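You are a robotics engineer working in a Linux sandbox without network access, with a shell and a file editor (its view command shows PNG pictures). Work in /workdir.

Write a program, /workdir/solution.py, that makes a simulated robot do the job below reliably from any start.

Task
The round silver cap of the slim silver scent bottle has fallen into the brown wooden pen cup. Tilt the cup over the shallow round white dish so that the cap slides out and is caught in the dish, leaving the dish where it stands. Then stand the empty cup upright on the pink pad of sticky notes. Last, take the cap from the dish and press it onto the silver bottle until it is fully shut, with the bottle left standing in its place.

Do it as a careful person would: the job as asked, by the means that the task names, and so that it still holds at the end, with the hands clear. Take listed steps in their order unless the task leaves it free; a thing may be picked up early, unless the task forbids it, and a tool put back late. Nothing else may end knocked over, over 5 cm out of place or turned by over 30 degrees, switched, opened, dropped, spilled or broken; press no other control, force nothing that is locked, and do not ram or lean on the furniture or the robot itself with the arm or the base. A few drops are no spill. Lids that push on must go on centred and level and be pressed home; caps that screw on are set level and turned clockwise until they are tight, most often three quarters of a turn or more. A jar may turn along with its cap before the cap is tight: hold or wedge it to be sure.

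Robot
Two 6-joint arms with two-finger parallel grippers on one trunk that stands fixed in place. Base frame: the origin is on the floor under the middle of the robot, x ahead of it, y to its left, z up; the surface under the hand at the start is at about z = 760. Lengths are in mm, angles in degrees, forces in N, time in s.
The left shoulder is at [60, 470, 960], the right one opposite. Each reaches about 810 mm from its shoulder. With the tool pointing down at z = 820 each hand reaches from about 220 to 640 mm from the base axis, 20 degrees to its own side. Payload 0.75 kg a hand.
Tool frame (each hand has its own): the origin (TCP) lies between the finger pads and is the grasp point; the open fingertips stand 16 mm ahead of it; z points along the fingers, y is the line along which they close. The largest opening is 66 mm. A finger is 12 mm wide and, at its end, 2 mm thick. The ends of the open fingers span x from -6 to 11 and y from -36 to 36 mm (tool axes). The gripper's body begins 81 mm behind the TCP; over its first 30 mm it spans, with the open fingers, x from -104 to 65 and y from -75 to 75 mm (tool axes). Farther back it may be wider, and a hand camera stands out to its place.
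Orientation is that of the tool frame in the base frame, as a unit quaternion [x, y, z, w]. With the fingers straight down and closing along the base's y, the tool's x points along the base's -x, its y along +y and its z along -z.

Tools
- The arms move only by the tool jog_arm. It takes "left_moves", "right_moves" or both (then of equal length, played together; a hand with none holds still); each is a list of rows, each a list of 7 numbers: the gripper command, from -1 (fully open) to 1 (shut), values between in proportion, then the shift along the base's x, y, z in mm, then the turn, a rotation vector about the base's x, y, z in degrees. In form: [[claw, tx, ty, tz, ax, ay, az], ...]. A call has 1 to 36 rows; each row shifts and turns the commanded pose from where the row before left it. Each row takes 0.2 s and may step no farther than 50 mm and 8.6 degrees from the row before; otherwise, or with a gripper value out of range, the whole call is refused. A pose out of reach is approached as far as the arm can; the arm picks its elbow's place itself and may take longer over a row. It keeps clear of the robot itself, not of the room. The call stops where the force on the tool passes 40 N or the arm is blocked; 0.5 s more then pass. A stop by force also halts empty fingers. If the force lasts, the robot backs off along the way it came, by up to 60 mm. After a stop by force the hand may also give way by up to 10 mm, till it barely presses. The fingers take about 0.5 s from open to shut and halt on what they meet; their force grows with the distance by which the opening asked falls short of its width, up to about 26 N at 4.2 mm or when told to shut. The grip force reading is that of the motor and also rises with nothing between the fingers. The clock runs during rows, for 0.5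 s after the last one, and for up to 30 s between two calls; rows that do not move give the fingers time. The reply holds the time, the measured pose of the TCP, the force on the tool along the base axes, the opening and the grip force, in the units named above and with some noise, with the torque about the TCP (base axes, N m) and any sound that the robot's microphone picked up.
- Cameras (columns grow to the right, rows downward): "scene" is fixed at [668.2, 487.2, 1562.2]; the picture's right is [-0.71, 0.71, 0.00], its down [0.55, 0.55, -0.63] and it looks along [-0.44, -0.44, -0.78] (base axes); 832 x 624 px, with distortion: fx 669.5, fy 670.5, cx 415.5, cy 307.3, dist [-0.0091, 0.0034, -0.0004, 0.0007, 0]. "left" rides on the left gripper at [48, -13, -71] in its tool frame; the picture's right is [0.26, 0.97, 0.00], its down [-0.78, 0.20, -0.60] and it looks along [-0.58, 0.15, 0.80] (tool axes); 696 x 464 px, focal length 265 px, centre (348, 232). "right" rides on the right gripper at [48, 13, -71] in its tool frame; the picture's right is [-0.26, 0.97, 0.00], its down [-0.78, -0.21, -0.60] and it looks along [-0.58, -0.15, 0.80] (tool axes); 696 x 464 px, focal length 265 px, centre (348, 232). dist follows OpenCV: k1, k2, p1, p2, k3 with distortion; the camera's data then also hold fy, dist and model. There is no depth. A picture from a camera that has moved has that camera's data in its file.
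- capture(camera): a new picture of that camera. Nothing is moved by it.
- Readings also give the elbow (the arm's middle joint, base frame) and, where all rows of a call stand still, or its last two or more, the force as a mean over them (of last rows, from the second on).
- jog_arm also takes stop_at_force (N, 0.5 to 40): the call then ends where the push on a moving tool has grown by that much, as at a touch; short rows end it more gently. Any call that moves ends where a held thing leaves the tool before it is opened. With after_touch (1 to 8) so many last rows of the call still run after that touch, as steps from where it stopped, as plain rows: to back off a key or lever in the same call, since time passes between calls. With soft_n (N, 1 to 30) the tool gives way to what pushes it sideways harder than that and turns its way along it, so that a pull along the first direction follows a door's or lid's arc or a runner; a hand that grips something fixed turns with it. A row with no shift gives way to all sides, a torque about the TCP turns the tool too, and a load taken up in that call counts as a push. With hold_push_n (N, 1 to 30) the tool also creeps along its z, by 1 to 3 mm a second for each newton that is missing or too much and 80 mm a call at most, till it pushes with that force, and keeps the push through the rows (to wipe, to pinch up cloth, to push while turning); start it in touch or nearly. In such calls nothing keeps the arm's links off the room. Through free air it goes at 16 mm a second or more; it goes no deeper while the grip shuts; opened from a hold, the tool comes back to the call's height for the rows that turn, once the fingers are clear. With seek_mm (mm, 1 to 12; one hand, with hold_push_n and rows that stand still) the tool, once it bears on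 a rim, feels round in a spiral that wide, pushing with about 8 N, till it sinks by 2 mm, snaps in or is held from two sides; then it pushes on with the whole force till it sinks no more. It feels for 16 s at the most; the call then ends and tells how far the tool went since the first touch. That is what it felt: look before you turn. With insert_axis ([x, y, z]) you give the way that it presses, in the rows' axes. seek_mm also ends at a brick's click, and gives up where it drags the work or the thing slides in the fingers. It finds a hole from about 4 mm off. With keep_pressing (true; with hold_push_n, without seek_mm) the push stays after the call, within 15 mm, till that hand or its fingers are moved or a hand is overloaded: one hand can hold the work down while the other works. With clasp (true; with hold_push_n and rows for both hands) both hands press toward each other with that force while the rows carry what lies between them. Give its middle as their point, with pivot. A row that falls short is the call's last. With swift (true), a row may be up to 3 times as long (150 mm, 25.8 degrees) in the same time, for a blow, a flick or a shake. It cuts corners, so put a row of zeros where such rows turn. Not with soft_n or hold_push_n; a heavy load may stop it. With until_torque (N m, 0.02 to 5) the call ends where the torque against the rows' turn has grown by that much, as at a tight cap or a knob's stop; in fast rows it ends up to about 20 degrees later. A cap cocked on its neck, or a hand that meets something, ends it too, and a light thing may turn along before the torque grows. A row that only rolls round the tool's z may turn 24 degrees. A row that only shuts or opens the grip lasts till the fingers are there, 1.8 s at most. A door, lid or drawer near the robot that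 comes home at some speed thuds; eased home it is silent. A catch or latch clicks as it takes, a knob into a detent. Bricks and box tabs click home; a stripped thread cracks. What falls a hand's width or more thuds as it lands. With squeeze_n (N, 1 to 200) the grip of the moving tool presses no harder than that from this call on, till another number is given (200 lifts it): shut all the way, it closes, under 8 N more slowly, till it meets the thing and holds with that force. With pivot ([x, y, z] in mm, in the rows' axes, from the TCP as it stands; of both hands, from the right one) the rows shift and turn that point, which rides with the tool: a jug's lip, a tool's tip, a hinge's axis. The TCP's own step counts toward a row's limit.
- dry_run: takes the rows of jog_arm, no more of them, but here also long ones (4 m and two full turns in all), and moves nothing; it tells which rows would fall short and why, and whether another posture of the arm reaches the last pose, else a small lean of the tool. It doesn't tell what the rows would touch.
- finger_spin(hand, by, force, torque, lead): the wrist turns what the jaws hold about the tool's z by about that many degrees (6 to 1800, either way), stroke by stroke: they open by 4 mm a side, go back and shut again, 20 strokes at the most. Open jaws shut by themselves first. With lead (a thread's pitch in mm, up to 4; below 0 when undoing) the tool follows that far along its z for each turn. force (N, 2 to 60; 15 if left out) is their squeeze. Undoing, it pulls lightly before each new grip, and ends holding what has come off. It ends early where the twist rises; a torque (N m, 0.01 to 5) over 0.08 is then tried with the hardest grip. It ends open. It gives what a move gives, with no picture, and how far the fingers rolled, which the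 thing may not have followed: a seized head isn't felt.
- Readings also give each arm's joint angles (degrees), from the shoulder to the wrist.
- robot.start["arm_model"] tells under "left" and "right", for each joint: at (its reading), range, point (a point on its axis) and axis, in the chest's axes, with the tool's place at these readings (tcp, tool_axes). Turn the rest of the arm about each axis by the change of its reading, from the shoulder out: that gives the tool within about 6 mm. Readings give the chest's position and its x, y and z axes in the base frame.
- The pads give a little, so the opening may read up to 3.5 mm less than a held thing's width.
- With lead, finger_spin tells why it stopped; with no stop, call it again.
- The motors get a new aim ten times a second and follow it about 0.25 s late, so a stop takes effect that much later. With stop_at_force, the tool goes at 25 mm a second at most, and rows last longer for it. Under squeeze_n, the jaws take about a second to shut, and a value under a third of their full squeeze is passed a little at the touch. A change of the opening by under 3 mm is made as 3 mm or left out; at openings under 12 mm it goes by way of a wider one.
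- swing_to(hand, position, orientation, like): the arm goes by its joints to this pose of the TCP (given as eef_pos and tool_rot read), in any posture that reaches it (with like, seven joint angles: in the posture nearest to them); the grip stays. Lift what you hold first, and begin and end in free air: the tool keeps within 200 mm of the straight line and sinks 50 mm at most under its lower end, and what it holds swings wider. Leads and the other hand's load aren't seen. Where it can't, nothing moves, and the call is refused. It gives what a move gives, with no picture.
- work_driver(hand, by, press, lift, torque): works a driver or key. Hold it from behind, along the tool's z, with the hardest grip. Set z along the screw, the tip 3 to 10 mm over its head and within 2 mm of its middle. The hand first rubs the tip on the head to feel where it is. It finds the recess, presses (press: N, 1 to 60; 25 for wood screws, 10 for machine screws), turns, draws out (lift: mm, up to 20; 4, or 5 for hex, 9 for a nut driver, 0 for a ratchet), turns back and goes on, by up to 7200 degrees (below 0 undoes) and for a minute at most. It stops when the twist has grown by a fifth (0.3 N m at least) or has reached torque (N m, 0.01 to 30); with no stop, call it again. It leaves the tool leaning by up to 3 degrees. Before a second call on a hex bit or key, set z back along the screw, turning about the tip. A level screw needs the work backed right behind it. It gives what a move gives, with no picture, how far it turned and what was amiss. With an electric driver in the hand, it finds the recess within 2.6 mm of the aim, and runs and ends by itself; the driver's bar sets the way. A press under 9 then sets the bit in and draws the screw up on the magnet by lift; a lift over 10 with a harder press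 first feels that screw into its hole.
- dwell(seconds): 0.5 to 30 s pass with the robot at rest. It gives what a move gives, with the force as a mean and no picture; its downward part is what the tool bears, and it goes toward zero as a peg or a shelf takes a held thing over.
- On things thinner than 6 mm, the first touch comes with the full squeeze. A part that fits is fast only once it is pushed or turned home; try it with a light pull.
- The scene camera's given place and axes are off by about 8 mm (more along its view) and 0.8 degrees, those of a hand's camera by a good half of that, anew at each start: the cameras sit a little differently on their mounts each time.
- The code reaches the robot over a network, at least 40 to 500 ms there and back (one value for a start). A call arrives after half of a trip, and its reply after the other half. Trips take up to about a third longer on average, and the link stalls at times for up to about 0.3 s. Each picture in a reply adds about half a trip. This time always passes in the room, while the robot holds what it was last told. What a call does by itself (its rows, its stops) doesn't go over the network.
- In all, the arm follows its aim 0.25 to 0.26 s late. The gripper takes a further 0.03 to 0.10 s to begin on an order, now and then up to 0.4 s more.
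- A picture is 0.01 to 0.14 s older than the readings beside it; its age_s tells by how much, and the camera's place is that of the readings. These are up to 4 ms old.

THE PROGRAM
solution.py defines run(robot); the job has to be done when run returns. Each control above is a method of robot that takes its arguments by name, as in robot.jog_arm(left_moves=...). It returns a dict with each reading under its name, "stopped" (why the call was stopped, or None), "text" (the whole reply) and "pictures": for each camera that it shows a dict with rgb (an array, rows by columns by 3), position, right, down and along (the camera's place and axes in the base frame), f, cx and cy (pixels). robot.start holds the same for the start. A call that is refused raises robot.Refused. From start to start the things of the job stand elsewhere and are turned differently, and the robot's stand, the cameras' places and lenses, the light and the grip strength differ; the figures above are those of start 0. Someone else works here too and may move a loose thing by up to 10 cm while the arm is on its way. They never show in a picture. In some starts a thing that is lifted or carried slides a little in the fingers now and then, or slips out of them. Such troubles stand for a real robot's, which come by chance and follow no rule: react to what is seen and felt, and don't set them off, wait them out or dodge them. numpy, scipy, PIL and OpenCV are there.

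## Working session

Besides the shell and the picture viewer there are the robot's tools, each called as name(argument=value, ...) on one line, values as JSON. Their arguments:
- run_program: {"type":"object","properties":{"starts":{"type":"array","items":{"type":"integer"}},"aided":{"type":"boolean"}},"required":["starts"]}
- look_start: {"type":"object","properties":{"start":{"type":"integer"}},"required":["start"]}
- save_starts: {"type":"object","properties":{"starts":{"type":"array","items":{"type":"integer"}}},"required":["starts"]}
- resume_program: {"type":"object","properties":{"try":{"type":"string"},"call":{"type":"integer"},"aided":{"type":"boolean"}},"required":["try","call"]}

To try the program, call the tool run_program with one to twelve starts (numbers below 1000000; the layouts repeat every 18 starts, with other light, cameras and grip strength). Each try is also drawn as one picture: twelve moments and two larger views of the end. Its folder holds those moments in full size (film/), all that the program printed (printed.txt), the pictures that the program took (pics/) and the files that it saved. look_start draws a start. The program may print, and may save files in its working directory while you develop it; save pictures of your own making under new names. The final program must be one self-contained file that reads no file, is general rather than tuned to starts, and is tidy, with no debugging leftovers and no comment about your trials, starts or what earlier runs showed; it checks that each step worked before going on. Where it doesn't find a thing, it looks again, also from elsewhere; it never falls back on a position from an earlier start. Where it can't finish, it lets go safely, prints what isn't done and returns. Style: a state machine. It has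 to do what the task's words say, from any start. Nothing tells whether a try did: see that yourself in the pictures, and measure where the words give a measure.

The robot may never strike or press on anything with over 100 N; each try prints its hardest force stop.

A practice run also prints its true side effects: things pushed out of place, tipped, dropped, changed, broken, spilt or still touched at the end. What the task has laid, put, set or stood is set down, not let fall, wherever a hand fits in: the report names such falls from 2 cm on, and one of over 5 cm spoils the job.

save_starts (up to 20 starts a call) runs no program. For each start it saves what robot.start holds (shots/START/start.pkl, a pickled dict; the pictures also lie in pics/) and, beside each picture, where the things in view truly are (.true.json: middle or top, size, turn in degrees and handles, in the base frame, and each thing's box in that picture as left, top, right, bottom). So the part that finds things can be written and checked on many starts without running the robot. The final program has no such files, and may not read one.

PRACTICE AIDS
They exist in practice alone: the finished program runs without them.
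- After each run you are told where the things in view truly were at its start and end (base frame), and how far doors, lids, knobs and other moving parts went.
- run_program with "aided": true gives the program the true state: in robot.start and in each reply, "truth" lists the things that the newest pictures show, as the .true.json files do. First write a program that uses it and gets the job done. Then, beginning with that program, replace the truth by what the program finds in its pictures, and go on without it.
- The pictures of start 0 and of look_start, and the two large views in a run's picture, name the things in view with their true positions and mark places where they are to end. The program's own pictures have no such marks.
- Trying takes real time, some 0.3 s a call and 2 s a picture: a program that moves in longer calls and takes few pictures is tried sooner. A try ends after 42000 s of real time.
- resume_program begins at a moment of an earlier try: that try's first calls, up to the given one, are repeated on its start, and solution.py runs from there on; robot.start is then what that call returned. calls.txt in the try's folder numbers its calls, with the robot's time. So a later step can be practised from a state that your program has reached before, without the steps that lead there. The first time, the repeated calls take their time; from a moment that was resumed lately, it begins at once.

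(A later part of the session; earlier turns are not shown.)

```bash
cd /workdir && cat src/e_room.py src/f_plans.py src/g_find.py
```

```text
# ---------------------------------------------------------------- keeping clear

def finger_corners(opening):
    """Points on both fingers in the tool's frame, and the room that each of them needs."""
    depths = np.array([16, 8, 0, -8, -16, -27, -38, -50, -70])
    sides = np.interp(depths, [-70, -25, 16], [-28, -17, -3]), np.interp(depths, [-70, -15, 16], [28, 14.5, 8.5])
    faces = np.interp(depths, [-70, -25, -10], [6, 4, 0]), np.interp(depths, [-50, -15, 16], [30, 15.5, 2.5])
    points = np.vstack([np.c_[x, sign * (opening / 2 + y), depths] for x in sides for y in faces for sign in (1, -1)])
    return points, np.interp(points[:, 2], [-50, -15, 16], [8, 4, 1])


class Load:
    """A held thing and its pose in the tool's frame."""

    def __init__(self, shape, frame):
        self.shape, self.frame = shape, frame
        rings = np.linspace(0, shape.height, 2 + int(shape.height / 20))
        radii = np.interp(rings, shape.profile[:, 1], shape.profile[:, 0])
        self.points = carry(frame, np.vstack([shape.hull] + [ring_points(r, z, 12)[0] for r, z in zip(radii, rings)]))

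    def tool_for(self, frame):
        """The tool's pose that puts the thing at the given pose."""
        return frame @ inverse(self.frame)


class Room:
    """What a hand has to keep clear of: the table, the robot's own deck, the things of the job,
    the unknown clutter that may stand behind them, and balls that cover the other arm."""
    DECK_EDGE, DECK_TOP = 195.0, 835.0
    LOW_CLUTTER, TALL_CLUTTER = 12.0, 130.0

    def __init__(self, things, balls=()):
        self.balls = balls
        self.things = {shape: inverse(frame) for shape, frame in things.items()}
        self.back = max(frame[0, 3] for frame in things.values()) + 90

    def distances(self, points, skip=()):
        x, z = points[..., 0], points[..., 2]
        found = np.minimum(z - TABLE, np.maximum(x - self.DECK_EDGE, z - self.DECK_TOP))
        found = np.minimum(found, np.maximum(self.back - x, z - TABLE - self.TALL_CLUTTER))
        for shape, into in self.things.items():
            if shape not in skip:
                found = np.minimum(found, shape.distance(carry(into, points)))
        for middle, radius in self.balls:
            found = np.minimum(found, np.linalg.norm(points - middle, axis=-1) - radius)
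        return found

    def clearance(self, arm, path, opening=66.0, load=None, touching=()):
        """The least room to spare along a path; fingers and load may meet the things in touching."""
        links = [arm.links(posture) for posture in path]
        tools = np.array([tool for _, _, tool in links])
        forearm = np.array([np.linspace(wrist, elbow, 8) for elbow, wrist, _ in links])

        def placed(points):
            return points @ tools[:, :3, :3].transpose(0, 2, 1) + tools[:, None, :3, 3]

        body = placed(arm.body)
        fingers, needs = finger_corners(opening)
        spare = [self.distances(body) - 8, body[..., 2] - TABLE - self.LOW_CLUTTER, self.distances(forearm) - 45,
                 self.distances(placed(fingers), touching) - needs]
        if load:
            spare.append(self.distances(placed(load.points), touching))
        return min(float(gaps.min()) for gaps in spare)


def raised(arm, posture, lift):
    """A posture with the tool higher up, drawn in towards the shoulder as far as need be."""
    frame = arm.forward(posture)
    inward = unit((arm.shoulder - arm.links(posture)[1]) * [1, 1, 0])
    for draw in (0, 20, 50):
        found = arm.posture(shifted(frame, UP * lift + inward * draw), posture)
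        if found is not None:
            return found
    return posture - [0, lift / 8, 0, 0, 0, 0]


def route(arm, room, start, goal, opening=66.0, load=None, steepest=180.0):
    """A path through free air, over whatever is in the way, or None."""
    ends = min(room.clearance(arm, [posture], opening, load) for posture in (start, goal))
    best, best_merit = None, -math.inf
    for first, last in ((0, 0), (40, 0), (0, 40), (40, 40), (100, 0), (0, 100), (100, 40), (40, 100), (100, 100),
                        (170, 100), (100, 170), (170, 170)):
        corners = [start, *[raised(arm, p, lift) for p, lift in ((start, first), (goal, last)) if lift], goal]
        path = [posture for a, b in zip(corners, corners[1:]) for posture in blend(a, b)]
        if load and max(angle_between((arm.forward(p) @ load.frame)[:3, 2], UP) for p in path) > steepest:
            continue
        spare = room.clearance(arm, path, opening, load)
        midway = room.clearance(arm, path[3:-3], opening, load) if len(path) > 6 else math.inf
        merit = min(spare - ends, 0) * (ends < 25) + min(midway, 30) - 0.15 * len(path)
        if spare > min(ends - 2, 6) and merit > best_merit:
            best, best_merit = path, merit
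            if midway >= 30 and spare > min(ends - 2, 20):
                break
    return best


# ---------------------------------------------------------------- plans

POURING_TILTS = (50, 70, 90, 100, 110, 120, 130, 138, 146, 153)


class Move:
    """A straight approach that an arm can make: its first posture, its poses and its merit."""

    def __init__(self, arm, path, spare):
        self.arm, self.path, self.spare = arm, path, spare
        self.start, self.end = arm.forward(path[0]), arm.forward(path[-1])
        leeway = min(arm.leeway(posture) for posture in path)
        wrist = min(abs(posture[4]) for posture in path)
        twist = abs(path[-1][3]) + abs(path[-1][5])
        self.merit = min(spare, 8) + 0.3 * min(leeway, 30) + 0.5 * min(wrist, 25) - 0.01 * twist


def feasible(arm, room, frames, opening, load=None, touching=(), least=0.0):
    """The better way for an arm to run through the poses with room to spare, or None."""
    if not arm.postures(frames[-1], 8):
        return None
    moves = []
    for start in arm.postures(frames[0], 6):
        path = arm.trace(frames[1:], start, 6)
        if path is not None and min(abs(posture[4]) for posture in [start, *path]) > arm.STRAIGHT_WRIST + 2:
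            spare = moves[0].spare if moves else room.clearance(arm, [start, *path], opening, load, touching)
            if spare < least:
                return None
            moves.append(Move(arm, [start, *path], spare))
    return best_of(moves)


def best_of(plans):
    return max((plan for plan in plans if plan), key=lambda plan: plan.merit, default=None)


def flat(frame):
    """The level direction in which a pose's z points."""
    return unit(frame[:3, 2] * [1, 1, 0])


def cup_approach(grasp):
    return [shifted(grasp, UP * rise - flat(grasp) * back) for back, rise in ((75, 14), (50, 6), (25, 2), (0, 0))]


def cup_grasps(arm, room, cup):
    """Grasps from the side, low down where the cup is slim, with the fingers on two of its corners."""
    radial = arm.radial(cup[:3, 3])
    for side, skew, (pitch, height) in itertools.product(range(6), (0, -5, 5), ((36, 30), (33, 34), (40, 32))):
        heading = heading_of(cup[:3, 0]) + 60 * side + skew
        if abs(wrap(heading - radial)) > 85:
            continue
        axes = aim(heading, pitch)
        grasp = pose(cup[:3, 3] + UP * height - axes @ [3, 0, 4], axes)
        frames = cup_approach(grasp)
        move = feasible(arm, room, frames, 66, touching=[CUP])
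        if move and arm.trace([shifted(grasp, UP * 20)], move.path[-1], 6):
            move.merit -= 0.5 * abs(skew) + 0.2 * abs(pitch - 35)
            yield move


def set_down(load, pad, heading):
    """The tool's pose, of the given heading, at which the held cup stands in the middle of the pad."""
    axes = align(load.frame[:3, 2], pad[:3, 2])
    axes = turn(pad[:3, 2] * wrap(heading - heading_of(axes[:, 2]))) @ axes
    return pose(carry(pad, UP * PAD.height) - axes @ load.frame[:3, 3], axes)


def cup_stand(arm, room, load, pad):
    """How to set the held cup down on the pad and draw the hand away."""
    moves = []
    for heading in arm.radial(pad[:3, 3]) + np.arange(-75, 76, 15):
        down = set_down(load, pad, heading)
        move = feasible(arm, room, [shifted(down, UP * rise) for rise in (30, 15, 0)], 54, load, touching=[PAD])
        away = move and arm.trace(cup_approach(down)[::-1], move.path[-1], 6)
        if away and room.clearance(arm, away) > 0 and min(abs(posture[4]) for posture in away) > arm.STRAIGHT_WRIST:
            moves.append(move)
    return best_of(moves)


def tipped(load, heading, pitch, side, tilt):
    """The tool's axes at which the held cup leans by tilt, rolled over to the given side."""
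    axis = load.frame[:3, 2]
    lowest = min(pitch, 178 - tilt - math.degrees(math.asin(-axis[2])))
    down = math.radians(lowest)
    cosine = (math.cos(math.radians(tilt)) + axis[2] * math.sin(down)) / (math.hypot(*axis[:2]) * math.cos(down))
    return aim(heading, lowest, side * math.degrees(math.acos(np.clip(cosine, -1, 1))) - heading_of(-axis))


def cup_pour(arm, room, load, dish):
    """A roll of the cup through POURING_TILTS, with its lip low over the dish and aimed at its middle."""
    mouth = carry(load.frame, UP * CUP.height)
    moves = []
    radial = arm.radial(dish[:3, 3])
    for heading, pitch, side in itertools.product(radial + np.arange(-60, 61, 15), (0, 11, 22), (1, -1)):
        frames, heights = [], []
        for tilt in POURING_TILTS:
            axes = tipped(load, heading, pitch, side, tilt)
            axis = axes @ load.frame[:3, 2]
            lip = axes @ mouth + unit(axis * axis[2] - UP) * 25
            height = np.interp(tilt, [50, 90, 110], [150, 65, 42])
            frame = pose(dish[:3, 3] - unit(axis * [1, 1, 0]) * 28 + UP * height - lip, axes)
            points = carry(frame, np.vstack([arm.body, load.points]))
            for _ in range(3):
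                rise = max(0.0, 12 - room.distances(points, [BOTTLE]).min())
                frame, points, height = shifted(frame, UP * rise), points + UP * rise, height + rise
            frames.append(frame)
            heights.append(height)
        move = feasible(arm, room, frames, 54, load, least=-1.0)
        if move:
            move.merit -= 0.3 * heights[-5] + heights[-2]
            move.heights, move.info = heights, (heading - radial, pitch, side)
            moves.append(move)
    return best_of(moves)


def overlook(arm, room, place, preferred):
    """A pose from which the hand's camera looks down on a place, past the fingers."""
    moves = []
    for swing, pitch in itertools.product((0, -25, 25), (85, 72, 58, 45)):
        axes = aim(arm.radial(place) + swing, pitch)
        move = feasible(arm, room, [pose(place + UP * 20 - axes @ [-32, 0, 70], axes)], 66, least=5)
        if move:
            move.merit += 0.15 * pitch + 6 * (arm is preferred)
            moves.append(move)
    return best_of(moves)


def cap_hold(heading, pitch, roll, depth=8.0):
    """The tool's pose in the frame of the cap that it holds."""
    axes = aim(heading, pitch, roll)
    return pose(UP * 24 - axes @ [3, 0, depth], axes)


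def cap_approach(grasp):
    return [shifted(grasp, -grasp[:3, 2] * back) for back in (60, 35, 18, 8, 0)]


def cap_grasps(arm, room, cap, pitch, roll):
    """Grasps from which the upright cap would be held at this pitch and roll of the tool."""
    for heading in range(0, 360, 10):
        if (cap @ cap_hold(heading, pitch, roll))[2, 2] > -0.55:
            continue
        for opening, depth, cost in ((42, 8, 0), (35, 8, 2), (35, 11, 5)):
            grasp = cap @ cap_hold(heading, pitch, roll, depth)
            move = feasible(arm, room, cap_approach(grasp), opening, least=-0.5)
            if move:
                move.opening = opening
                move.merit -= cost + 12 * abs(grasp[2, 1])
                yield move
                break


def on_bottle(load, bottle, heading, height):
    """The tool's pose, of the given heading, at which the held cap is in line with the bottle."""
    axes = align(load.frame[:3, 2], bottle[:3, 2])
    axes = turn(bottle[:3, 2] * wrap(heading - heading_of(axes[:, 1]) + 90)) @ axes
    return pose(carry(bottle, UP * height) - axes @ load.frame[:3, 3], axes)


def cap_descent(arm, load, bottle, heading):
    """Poses from beside the bottle, where the camera sees it past the cap, to just over its nozzle."""
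    over = on_bottle(load, bottle, heading, BOTTLE.height + 8)
    beside = pose(carry(bottle, UP * 95) - over[:3, :3] @ [15, 30 * arm.sign, 85], over[:3, :3])
    nearer = shifted(over, (beside - over)[:3, 3] * [0.45, 0.45, 0])
    return [beside, nearer, over]


def cap_fitting(arm, room, load, bottle):
    """How to bring the held cap down on the bottle and draw the hand away."""
    moves = []
    for heading in arm.radial(bottle[:3, 3]) + np.arange(0, 360, 12):
        frames = cap_descent(arm, load, bottle, heading) + [on_bottle(load, bottle, heading, SEAT - 8)]
        move = feasible(arm, room, frames, 40, touching=[BOTTLE], least=3)
        away = move and arm.trace(cap_approach(move.end)[::-1], move.path[-1], 4)
        if away and room.clearance(arm, away, touching=[BOTTLE]) > 0:
            move.heading = heading
            moves.append(move)
    return best_of(moves)


def cap_plan(arm, room, cap, bottle):
    """The best grasp of the cap from which it can be pressed onto the bottle."""
    plans = []
    for (pitch, roll), cost in CAP_HOLDS.items():
        grasp = best_of(cap_grasps(arm, room, cap, pitch, roll))
        fitting = grasp and cap_fitting(arm, room, Load(CAP, inverse(grasp.end) @ cap), bottle)
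        if fitting:
            grasp.merit += fitting.merit - cost
            grasp.info, grasp.fitting = (pitch, roll), fitting
            plans.append(grasp)
    return best_of(plans)


SEAT = 105.0
CAP_HOLDS = {(-8, 0): 8, (0, 0): 4, (12, 0): 2, (25, 0): 0, (40, 0): 0, (55, 0): 3, (0, 180): 8, (12, 180): 8}




def watch_post(arm, room, bottle, across):
    """A pose from which the free hand's camera sees the bottle, looking across the given heading."""
    moves = []
    for swing, pitch, distance in itertools.product(range(-45, 46, 15), (40, 48, 56), (165, 195, 235)):
        axes = aim(arm.radial(bottle[:3, 3]) + swing, pitch)
        sight = axes @ unit(np.array([-0.5, -0.15 * arm.sign, 0.85]))
        eye = carry(bottle, UP * BOTTLE.height) - sight * distance
        apart = abs(wrap(heading_of(sight) - across))
        move = 55 < apart < 135 and feasible(arm, room, [pose(eye - axes @ [48, 13 * arm.sign, -71], axes)], 66, least=5)
        if move:
            move.merit -= 0.2 * distance + 0.2 * abs(apart - 95) + 0.5 * pitch
            move.info = swing, pitch, distance, round(apart), round(move.spare)
            moves.append(move)
    return best_of(moves)
# ---------------------------------------------------------------- finding things

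class Sighting:
    """A pose fitted to a picture, how well it fits, and how much of the outline was in sight."""

    def __init__(self, view, shape, frame):
        self.frame = frame
        self.fit, self.share = view.agreement(shape, frame)
        self.merit = self.fit * math.sqrt(self.share)


def standing(frame):
    """The same place and turn, upright on the table."""
    axes = align(frame[:3, 2], UP) @ frame[:3, :3]
    return pose((*frame[:2, 3], TABLE), axes)


def colour_fits(view, shape, frame):
    """Whether the thing has its own colour, judged against the table round about."""
    inner = view.region(carry(frame, shape.middle + (shape.hull - shape.middle) * 0.75)) * view.free
    if not inner.any():
        return False
    red, green, blue = (np.median(view.image[inner > 0], 0) + 2) / view.white
    if shape is CUP:
        return red > 1.3 * green and green < 0.55
    if shape is PAD:
        return red > 1.14 * green and blue > 1.05 * green and green > 0.2
    return 0.88 < red / green < 1.2 and 0.88 < blue / green < 1.05 and green > (0.55 if shape is DISH else 0.3)


def turns_of(shape, step=15):
    return [about_z(angle) for angle in range(0, 360 // shape.sides, step)] if isinstance(shape, Prism) else [np.eye(3)]


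def search(view, shape, near=None, within=140.0, foot=TABLE, turns=None):
    """Sightings of a thing anywhere on the near part of the table, or round a place; best first."""
    spacing = 56 if view.fixed else 36
    rows, columns = view.free.shape
    seeds = []
    for pixel in itertools.product(range(spacing // 2, columns, spacing), range(spacing // 2, rows, spacing)):
        place = view.at_height(np.array(pixel), foot + shape.middle[2])
        margin = spacing * size(place - view.eye) / view.focal[0]
        if on_work_area(place, margin) and (near is None or size(place[:2] - near[:2]) < within + margin):
            seeds += [pose(place - axes @ shape.middle, axes) for axes in turns or turns_of(shape)]
    found = []
    for seed in sweep(view, shape, seeds, spacing // 2 + 3, 200, 1.0):
        middle = carry(seed, shape.middle)
        seed = shifted(seed, view.at_height(view.pixels(middle), foot + shape.middle[2]) - middle)
        known = any(size(seed[:2, 3] - sighting.frame[:2, 3]) < 12 for sighting in found)
        if not known and on_work_area(seed[:3, 3]) and colour_fits(view, shape, seed):
            prior = Prior(seed, [12, 12, 3], 0.7) if view.fixed else Prior(seed, [15, 15, 8], 2.5)
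            found.append(Sighting(view, shape, refine([view], shape, seed, prior, (4, 3, 2, 1.5))))
            if len(found) == 12:
                break
    return sorted(found, key=lambda sighting: -sighting.merit)


def on_work_area(place, margin=0.0):
    return 215 - margin < place[0] < 740 + margin and -400 - margin < place[1] < 700 + margin


def track(view, shape, guess, place, tilt, keep=4, pivot=None):
    """The best sighting near a guess that may be off by about place mm and tilt degrees."""
    prior = Prior(guess, place, tilt, pivot)
    middle = prior.centre(shape, guess)
    distance = size(middle - view.eye)
    reach = int(np.clip(2 * place * view.focal[0] / distance, 6, 90))
    depths = np.linspace(-1.5 * place, 1.5 * place, 1 + 2 * int(1.5 * place / (0.03 * distance) + 0.5))
    seeds = [shifted(guess, unit(middle - view.eye) * (depth - depths.mean())) for depth in depths]
    if tilt > 4:
        leans = [view.camera[:3, :3] @ lean for lean in 1.2 * tilt * np.vstack([np.eye(3), -np.eye(3)])]
        seeds += [turned(seed, turn(lean), middle) for seed in seeds for lean in leans]
    sightings = [Sighting(view, shape, refine([view], shape, seed, prior))
                 for seed in [guess, *sweep(view, shape, seeds, reach, keep)]]
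    return max(sightings, key=lambda sighting: sighting.merit - 0.01 * size(prior.misfit(shape, sighting.frame)) ** 2)


def resting(frame, dish):
    """The cap raised or lowered until it touches the dish, or the table that the dish stands on."""
    points = carry(inverse(dish) @ frame, CAP.hull)
    radii = np.hypot(points[:, 0], points[:, 1])
    return shifted(frame, UP * (np.where(radii < DISH.radius, DISH.surface(radii), 0) - points[:, 2]).max())


def reversed_cap(frame):
    return turned(frame, turn(frame[:3, 0] * 180), carry(frame, CAP.middle))


def glitter_spot(view, dish, near, within):
    """The place round near where most of a cap-sized patch glitters, and that share of the patch."""
    level = dish[2, 3] + 21
    steps = np.arange(-within, within + 1, 2.0)
    places = np.array([(near[0] + x, near[1] + y, level) for x in steps for y in steps if math.hypot(x, y) <= within])
    places = places[view.depths(places) > 40]
    places = places[view.shows(view.pixels(places))]
    if not len(places):
        return near, 0.0
    scale = view.focal[0] / view.depths(places).mean()
    columns, rows = view.pixels(places).round().astype(int).T
    core, wide = (cv2.GaussianBlur(view.glitter * view.free, (0, 0), width * scale)[rows, columns] for width in (5, 10))
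    best = np.argmax(core + wide)
    return places[best], float(core[best])


def cap_cover(view, frame):
    """The glitter that the cap's silhouette takes in, less the smooth ground; near 1 at best."""
    rings = carry(frame, CAP.hull).reshape(len(CAP.profile), -1, 3)
    inside = np.max([view.region(np.vstack(pair)) for pair in zip(rings, rings[1:])], 0) * view.free > 0
    return float((2 * view.glitter[inside] - 1).sum() * (view.depths(rings[3]).mean() / view.focal[0]) ** 2 / 760)


def search_cap(view, dish, spot):
    """Sightings of the cap at a spot, however it lies; best first."""
    lies = [aim(0, -90), aim(0, 90)] + [aim(heading, pitch) for pitch in (0, 25, -25) for heading in range(0, 360, 15)]
    reach = int(9 * view.focal[0] / view.depths(spot))

    def lowered(frame):
        middle = carry(frame, CAP.middle)
        return shifted(frame, view.at_height(view.pixels(middle), carry(resting(frame, dish), CAP.middle)[2]) - middle)

    seeds = sweep(view, CAP, [lowered(pose(spot - axes @ CAP.middle, axes)) for axes in lies], reach, 150, 1.2)
    seeds = sorted(seeds, key=lambda seed: -view.agreement(CAP, seed)[0] - COVER * cap_cover(view, seed))[:12]
    found = []
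    for seed in [*seeds, *map(reversed_cap, seeds[:6])]:
        seed = lowered(seed)
        sighting = Sighting(view, CAP, refine([view], CAP, seed, Prior(seed, [6, 6, 3], 12)))
        sighting.cover = cap_cover(view, sighting.frame)
        sighting.merit += COVER * sighting.cover
        found.append(sighting)
    return sorted(found, key=lambda sighting: -sighting.merit)


COVER = 1.0
```

```bash
cd /workdir && cat src/h_table.py src/i_gauge.py src/j_job.py
```

```text
# ---------------------------------------------------------------- what stands where

GOOD_FIT = {CUP: 0.6, DISH: 0.62, PAD: 0.5, BOTTLE: 0.5, CAP: 0.5}
NAMES = {CUP: "cup", DISH: "dish", PAD: "pad", BOTTLE: "bottle", CAP: "cap"}


class Layout:
    """The places of the things. The scene camera sees them all with much the same error,
    which is learnt whenever a hand camera measures one of them from close by."""

    def __init__(self, rig):
        self.rig = rig
        self.places = {}
        self.error = np.zeros(3)

    def __getitem__(self, shape):
        return self.places[shape]

    def room(self, without=(), balls=()):
        return Room({shape: frame for shape, frame in self.places.items() if shape not in without}, balls)

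    def measured(self, shape, frame):
        """Takes in a close measurement of a thing that has not moved."""
        shift = (frame[:3, 3] - self.places[shape][:3, 3]) * [1, 1, 0]
        self.error += shift
        self.places = {each: shifted(place, shift) for each, place in self.places.items()}

    def scene(self, held=None):
        """A picture of the scene camera with the arms, and the hull of what they hold, masked out."""
        view = View(self.rig.picture("scene"))
        view.camera = shifted(view.camera, self.error)
        for arm in self.rig.arms:
            for part in arm.parts():
                view.hide(part, 8)
        if held is not None:
            view.hide(held, 8)
        return view

    def find(self, view, shape, near=None):
        """Looks for a thing and notes its place. Gives whether it was found beyond doubt."""
        foot = TABLE
        sightings = search(view, shape, near, foot=foot)
        if not sightings or sightings[0].merit < GOOD_FIT[shape]:
            return False
        self.places[shape] = standing(sightings[0].frame)
        return True

    def recheck(self, view, shapes):
        """Follows things that were moved. Gives those that were, or that are gone."""
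        moved = []
        for shape in shapes:
            before = self.places[shape]
            if view.agreement(shape, before)[1] < 0.5:
                continue
            seen = track(view, shape, before, 5, 0.7, keep=2)
            if seen.fit > GOOD_FIT[shape] - 0.1 and size(seen.frame[:2, 3] - before[:2, 3]) < 14:
                continue
            if self.find(view, shape, before[:3, 3]) and size(self.places[shape][:2, 3] - before[:2, 3]) > 10:
                moved.append(shape)
        return moved


# ---------------------------------------------------------------- the cap over the bottle

class Gauge:
    """Keeps track of the bottle as the hand that holds the cap has to aim at it. That hand's camera
    measures well across its line of sight; the other hand's camera supplies the depth."""

    def __init__(self, holder, bottle):
        self.holder, self.bottle = holder, bottle
        self.watcher = self.watched = None

    @property
    def cap(self):
        return self.holder.tool @ self.holder.load.frame

    @property
    def offset(self):
        """Where the cap's foot is from the bottle's foot, along the base's axes set upright on the bottle."""
        return align(self.bottle[:3, 2], UP) @ (self.cap[:3, 3] - self.bottle[:3, 3])

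    def post(self, watcher, guess):
        seen = track(watcher.look(), BOTTLE, guess, 14, 2.5, keep=8)
        if seen.fit > GOOD_FIT[BOTTLE]:
            self.watcher, self.watched = watcher, seen.frame
        return seen

    def measure(self, view, doubt):
        """Follows the bottle in the holder's picture. Gives whether it was seen there."""
        view.hide(carry(self.cap, CAP.hull), 2)
        seen = track(view, BOTTLE, self.bottle, doubt, 1 + doubt / 10, keep=8, pivot=UP * NECK)
        self.info = [seen.fit, seen.share]
        if seen.fit < GOOD_FIT[BOTTLE] - 0.05 or seen.share < 0.2:
            return False
        self.bottle = seen.frame
        if self.watcher:
            self.cross_check(unit((self.bottle[:3, 3] - view.eye) * [1, 1, 0]))
        return True

    def cross_check(self, depth):
        view = self.watcher.look()
        over = pose(self.watched[:3, 3], align(self.bottle[:3, 2], self.watched[:3, 2])) @ pose(-self.bottle[:3, 3])
        for wedge in Fingers(self.holder.opening).wedges:
            view.hide(carry(over @ self.holder.tool, wedge), 2) if self.faces(view, over, wedge) else None
        cap = track(view, CAP, over @ self.cap, 2.5, 2, pivot=np.zeros(3))
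        view.hide(carry(cap.frame, CAP.hull), 2)
        bottle = track(view, BOTTLE, self.watched, 2, 1, pivot=UP * NECK)
        self.info += [cap.fit, bottle.fit, 0]
        if min(cap.fit, bottle.fit) > 0.35:
            self.watched = bottle.frame
            across = unit(np.cross(bottle.frame[:3, 3] - view.eye, UP))
            seen = align(bottle.frame[:3, 2], UP) @ (cap.frame[:3, 3] - bottle.frame[:3, 3])
            error = (self.offset - seen) @ across / (depth @ across)
            self.info[-1] = error
            self.bottle = shifted(self.bottle, depth * np.clip(error, -5, 5))

    def faces(self, view, over, wedge):
        return view.depths(carry(over @ self.holder.tool, wedge[0])) < view.depths(carry(over @ self.cap, UP * 24))


NECK = 116.8
# ---------------------------------------------------------------- the job

PARKED = np.array([0.0, -35.0, 120.0, 0.0, 80.0, 0.0])


class Job:
    """The state machine. Each state is a method that checks its own result and gives the next state."""

    def __init__(self, robot):
        self.rig = Rig(robot)
        self.layout = Layout(self.rig)
        self.arm = self.rig.arms[0]

    def note(self, *what):
        pass

    # -- helpers

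    def room(self):
        return self.layout.room([self.arm.load.shape] if self.arm.load else [])

    def travel(self, goal, steepest=180.0):
        arm = self.arm
        path = route(arm, self.room(), arm.joints, goal, max(arm.opening, 20), arm.load, steepest)
        if path is None:
            raise Setback(f"the {arm.name} arm has no free way")
        arm.run(path)

    def anything_moved(self):
        load = self.arm.load
        view = self.layout.scene(carry(self.arm.tool, load.points) if load else None)
        moved = self.layout.recheck(view, [shape for shape in self.layout.places if not load or shape is not load.shape])
        self.note("moved", [NAMES[shape] for shape in moved])
        return bool(moved)

    def check_load(self, view=None):
        """Measures anew how the held thing sits in the fingers."""
        arm, shape = self.arm, self.arm.load.shape
        seen = track(view or arm.look(), shape, arm.tool @ arm.load.frame, 4, 5)
        self.note("load", round(seen.fit, 2), round(seen.share, 2), difference(arm.load.frame, inverse(arm.tool) @ seen.frame), arm.opening)
        if seen.fit < GOOD_FIT[shape]:
            raise Setback(f"the {NAMES[shape]} is not seen in the hand")
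        arm.load = Load(shape, inverse(arm.tool) @ seen.frame)

    # -- states

    def survey(self):
        for self.arm in self.rig.arms:
            self.arm.calibrate(self.rig.picture(self.arm.name))
            self.arm.run(blend(self.arm.joints, PARKED, 4))
        view = self.layout.scene()
        for shape in (CUP, DISH, PAD, BOTTLE):
            if not self.layout.find(view, shape):
                self.not_found(shape)
        return self.reach_cup

    def reach_cup(self):
        layout, plans = self.layout, []
        rest = layout.room([CUP])
        for arm in self.rig.arms:
            grasp = best_of(cup_grasps(arm, layout.room(), layout[CUP]))
            if grasp:
                load = Load(CUP, inverse(grasp.end) @ layout[CUP])
                later = cup_pour(arm, rest, load, layout[DISH]), cup_stand(arm, rest, load, layout[PAD])
                if all(later):
                    grasp.merit += sum(move.merit for move in later)
                    plans.append(grasp)
        self.plan = best_of(plans)
        if not self.plan:
            raise Setback("no arm can take the cup, tilt it and set it down")
        if self.plan.arm is not self.arm:
            self.travel(PARKED)
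        self.arm = self.plan.arm
        self.travel(self.plan.path[0])
        return self.reach_cup if self.anything_moved() else self.take_cup

    def take_cup(self):
        arm, planned = self.arm, self.layout[CUP]
        held, cup = inverse(self.plan.end) @ planned, planned
        for step, doubt in ((1, 12), (2, 4), (3, 3), (3, 2)):
            seen = track(arm.look(), CUP, cup, doubt, 2.5)
            self.note("cup", round(seen.fit, 2), round(seen.share, 2), seen.frame[:3, 3])
            if seen.fit < GOOD_FIT[CUP]:
                raise Setback("the cup is not where it was")
            cup = seen.frame
            grasp = pose(cup[:3, 3], align(UP, cup[:3, 2]) @ planned[:3, :3]) @ inverse(held)
            arm.move(cup_approach(grasp)[step], 8, within=2)
        self.layout.measured(CUP, cup)
        arm.grip(0)
        if arm.opening < 45:
            raise Setback("the fingers missed the cup")
        arm.load = Load(CUP, held)
        arm.move(shifted(arm.tool, UP * 20), 8)
        self.check_load()
        return self.reach_dish

    def reach_dish(self):
        self.plan = cup_pour(self.arm, self.room(), self.arm.load, self.layout[DISH])
        if not self.plan:
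            raise Setback("the cup cannot be tilted over the dish")
        self.note("pour", self.plan.info, np.round(self.plan.heights))
        self.travel(self.plan.path[0], 70)
        return self.reach_dish if self.anything_moved() else self.pour

    def pour(self):
        arm, path = self.arm, self.plan.path
        for tilt, posture in zip(POURING_TILTS[1:], path[1:]):
            arm.run(blend(arm.joints, posture, 2 if tilt <= 90 else 0.35))
            if tilt == 90:
                arm.settle(arm.forward(posture), 3)
            self.watch(tilt)
        back = [raised(arm, posture, 25) for posture in path[::-1]]
        arm.run([step for a, b in zip([arm.joints, *back], back) for step in blend(a, b)])
        self.check_load()
        return self.reach_pad

    def reach_pad(self):
        self.plan = cup_stand(self.arm, self.room(), self.arm.load, self.layout[PAD])
        if not self.plan:
            raise Setback("the cup cannot be set on the pad")
        self.travel(self.plan.path[0])
        return self.reach_pad if self.anything_moved() else self.stand_cup

    def stand_cup(self):
        arm, pad = self.arm, self.layout[PAD]
        heading = heading_of(self.plan.end[:3, 2])
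        for rise, doubt in ((20, 10), (8, 5), (3, 3), (-2, 3)):
            view = arm.look()
            self.check_load(view)
            view.hide(carry(arm.tool, arm.load.points), 4)
            seen = track(view, PAD, pad, doubt, 2)
            self.note("pad", round(seen.fit, 2), round(seen.share, 2), seen.frame[:3, 3])
            if seen.fit > GOOD_FIT[PAD] and seen.share > 0.15:
                pad = seen.frame
            arm.move(shifted(set_down(arm.load, pad, heading), UP * rise), 5, within=2 if rise > 0 else None)
        self.watch("down")
        cup = arm.tool @ arm.load.frame
        arm.load = None
        arm.grip(66)
        arm.move(cup_approach(arm.tool)[0], 8)
        seen = track(arm.look(), CUP, cup, 4, 3)
        self.note("stood", round(seen.fit, 2), carry(inverse(pad), seen.frame[:3, 3]), angle_between(seen.frame[:3, 2], pad[:3, 2]))
        self.layout.places[CUP] = shifted(standing(seen.frame), UP * PAD.height)
        return self.find_cap

    def use(self, arm):
        if arm is not self.arm:
            self.travel(PARKED)
            self.arm = arm

    def find_cap(self):
        layout = self.layout
        look = best_of(overlook(arm, layout.room(), layout[DISH][:3, 3], self.arm) for arm in self.rig.arms)
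        if not look:
            raise Setback("no hand can look into the dish")
        self.use(look.arm)
        self.travel(look.path[0])
        view = self.arm.look()
        seen = track(view, DISH, layout[DISH], 10, 2)
        if seen.fit < GOOD_FIT[DISH]:
            raise Setback("the dish is not where it was")
        dish = pose(seen.frame[:3, 3], align(UP, seen.frame[:3, 2]))
        spot, glitter = glitter_spot(view, dish, dish[:3, 3], 42)
        if glitter < 0.65:
            raise Setback("the cap is not in the dish")
        cap = search_cap(view, dish, spot)[0]
        layout.measured(DISH, dish)
        level = pose(layout[DISH][:3, 3])
        self.cap = resting(level @ inverse(dish) @ cap.frame, level)
        self.note("cap", round(cap.fit, 2), round(cap.cover, 2), carry(self.cap, CAP.middle), self.cap[:3, 2],
                  self.cap[2, 3] - (level @ inverse(dish) @ cap.frame)[2, 3])
        return self.reach_cap

    def reach_cap(self):
        room = self.layout.room()
        self.plan = best_of(cap_plan(arm, room, self.cap, self.layout[BOTTLE]) for arm in self.rig.arms)
        if not self.plan:
            raise Setback("no plan")
        self.note("plan", self.plan.arm.name, self.plan.info, self.plan.opening, self.plan.path[-1], self.plan.fitting.path[-1])
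        self.use(self.plan.arm)
        self.travel(self.plan.path[0])
        self.arm.grip(self.plan.opening)
        return self.take_cap

    def take_cap(self):
        arm, cap = self.arm, self.cap
        held = inverse(self.plan.end) @ cap
        for step, doubt in ((1, 10), (2, 3), (3, 2), (4, 2)):
            view = arm.look()
            seen = track(view, CAP, cap, doubt, 3)
            self.note("cap", round(seen.fit, 2), round(seen.share, 2), carry(seen.frame, CAP.middle), seen.frame[:3, 2])
            if seen.fit + cap_cover(view, seen.frame) < 0.9:
                raise Setback("the cap is not where it was")
            cap = pose(seen.frame[:3, 3], align(cap[:3, 2], seen.frame[:3, 2]) @ cap[:3, :3])
            arm.move(cap_approach(cap @ inverse(held))[step], 6, within=1.5 if step > 1 else 3)
        self.watch("at")
        arm.grip(0)
        self.note("grip", arm.opening, arm.reading("grip_force"))
        if not 18 < arm.opening < 30:
            raise Setback("the fingers missed the cap")
        arm.load = Load(CAP, held)
        arm.move(shifted(arm.tool, UP * 35), 8)
        self.check_load()
        return self.reach_bottle

    def reach_bottle(self):
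        self.plan = cap_fitting(self.arm, self.room(), self.arm.load, self.layout[BOTTLE])
        if not self.plan:
            raise Setback("the cap cannot be brought onto the bottle")
        self.travel(self.plan.path[0])
        return self.fit_cap
```

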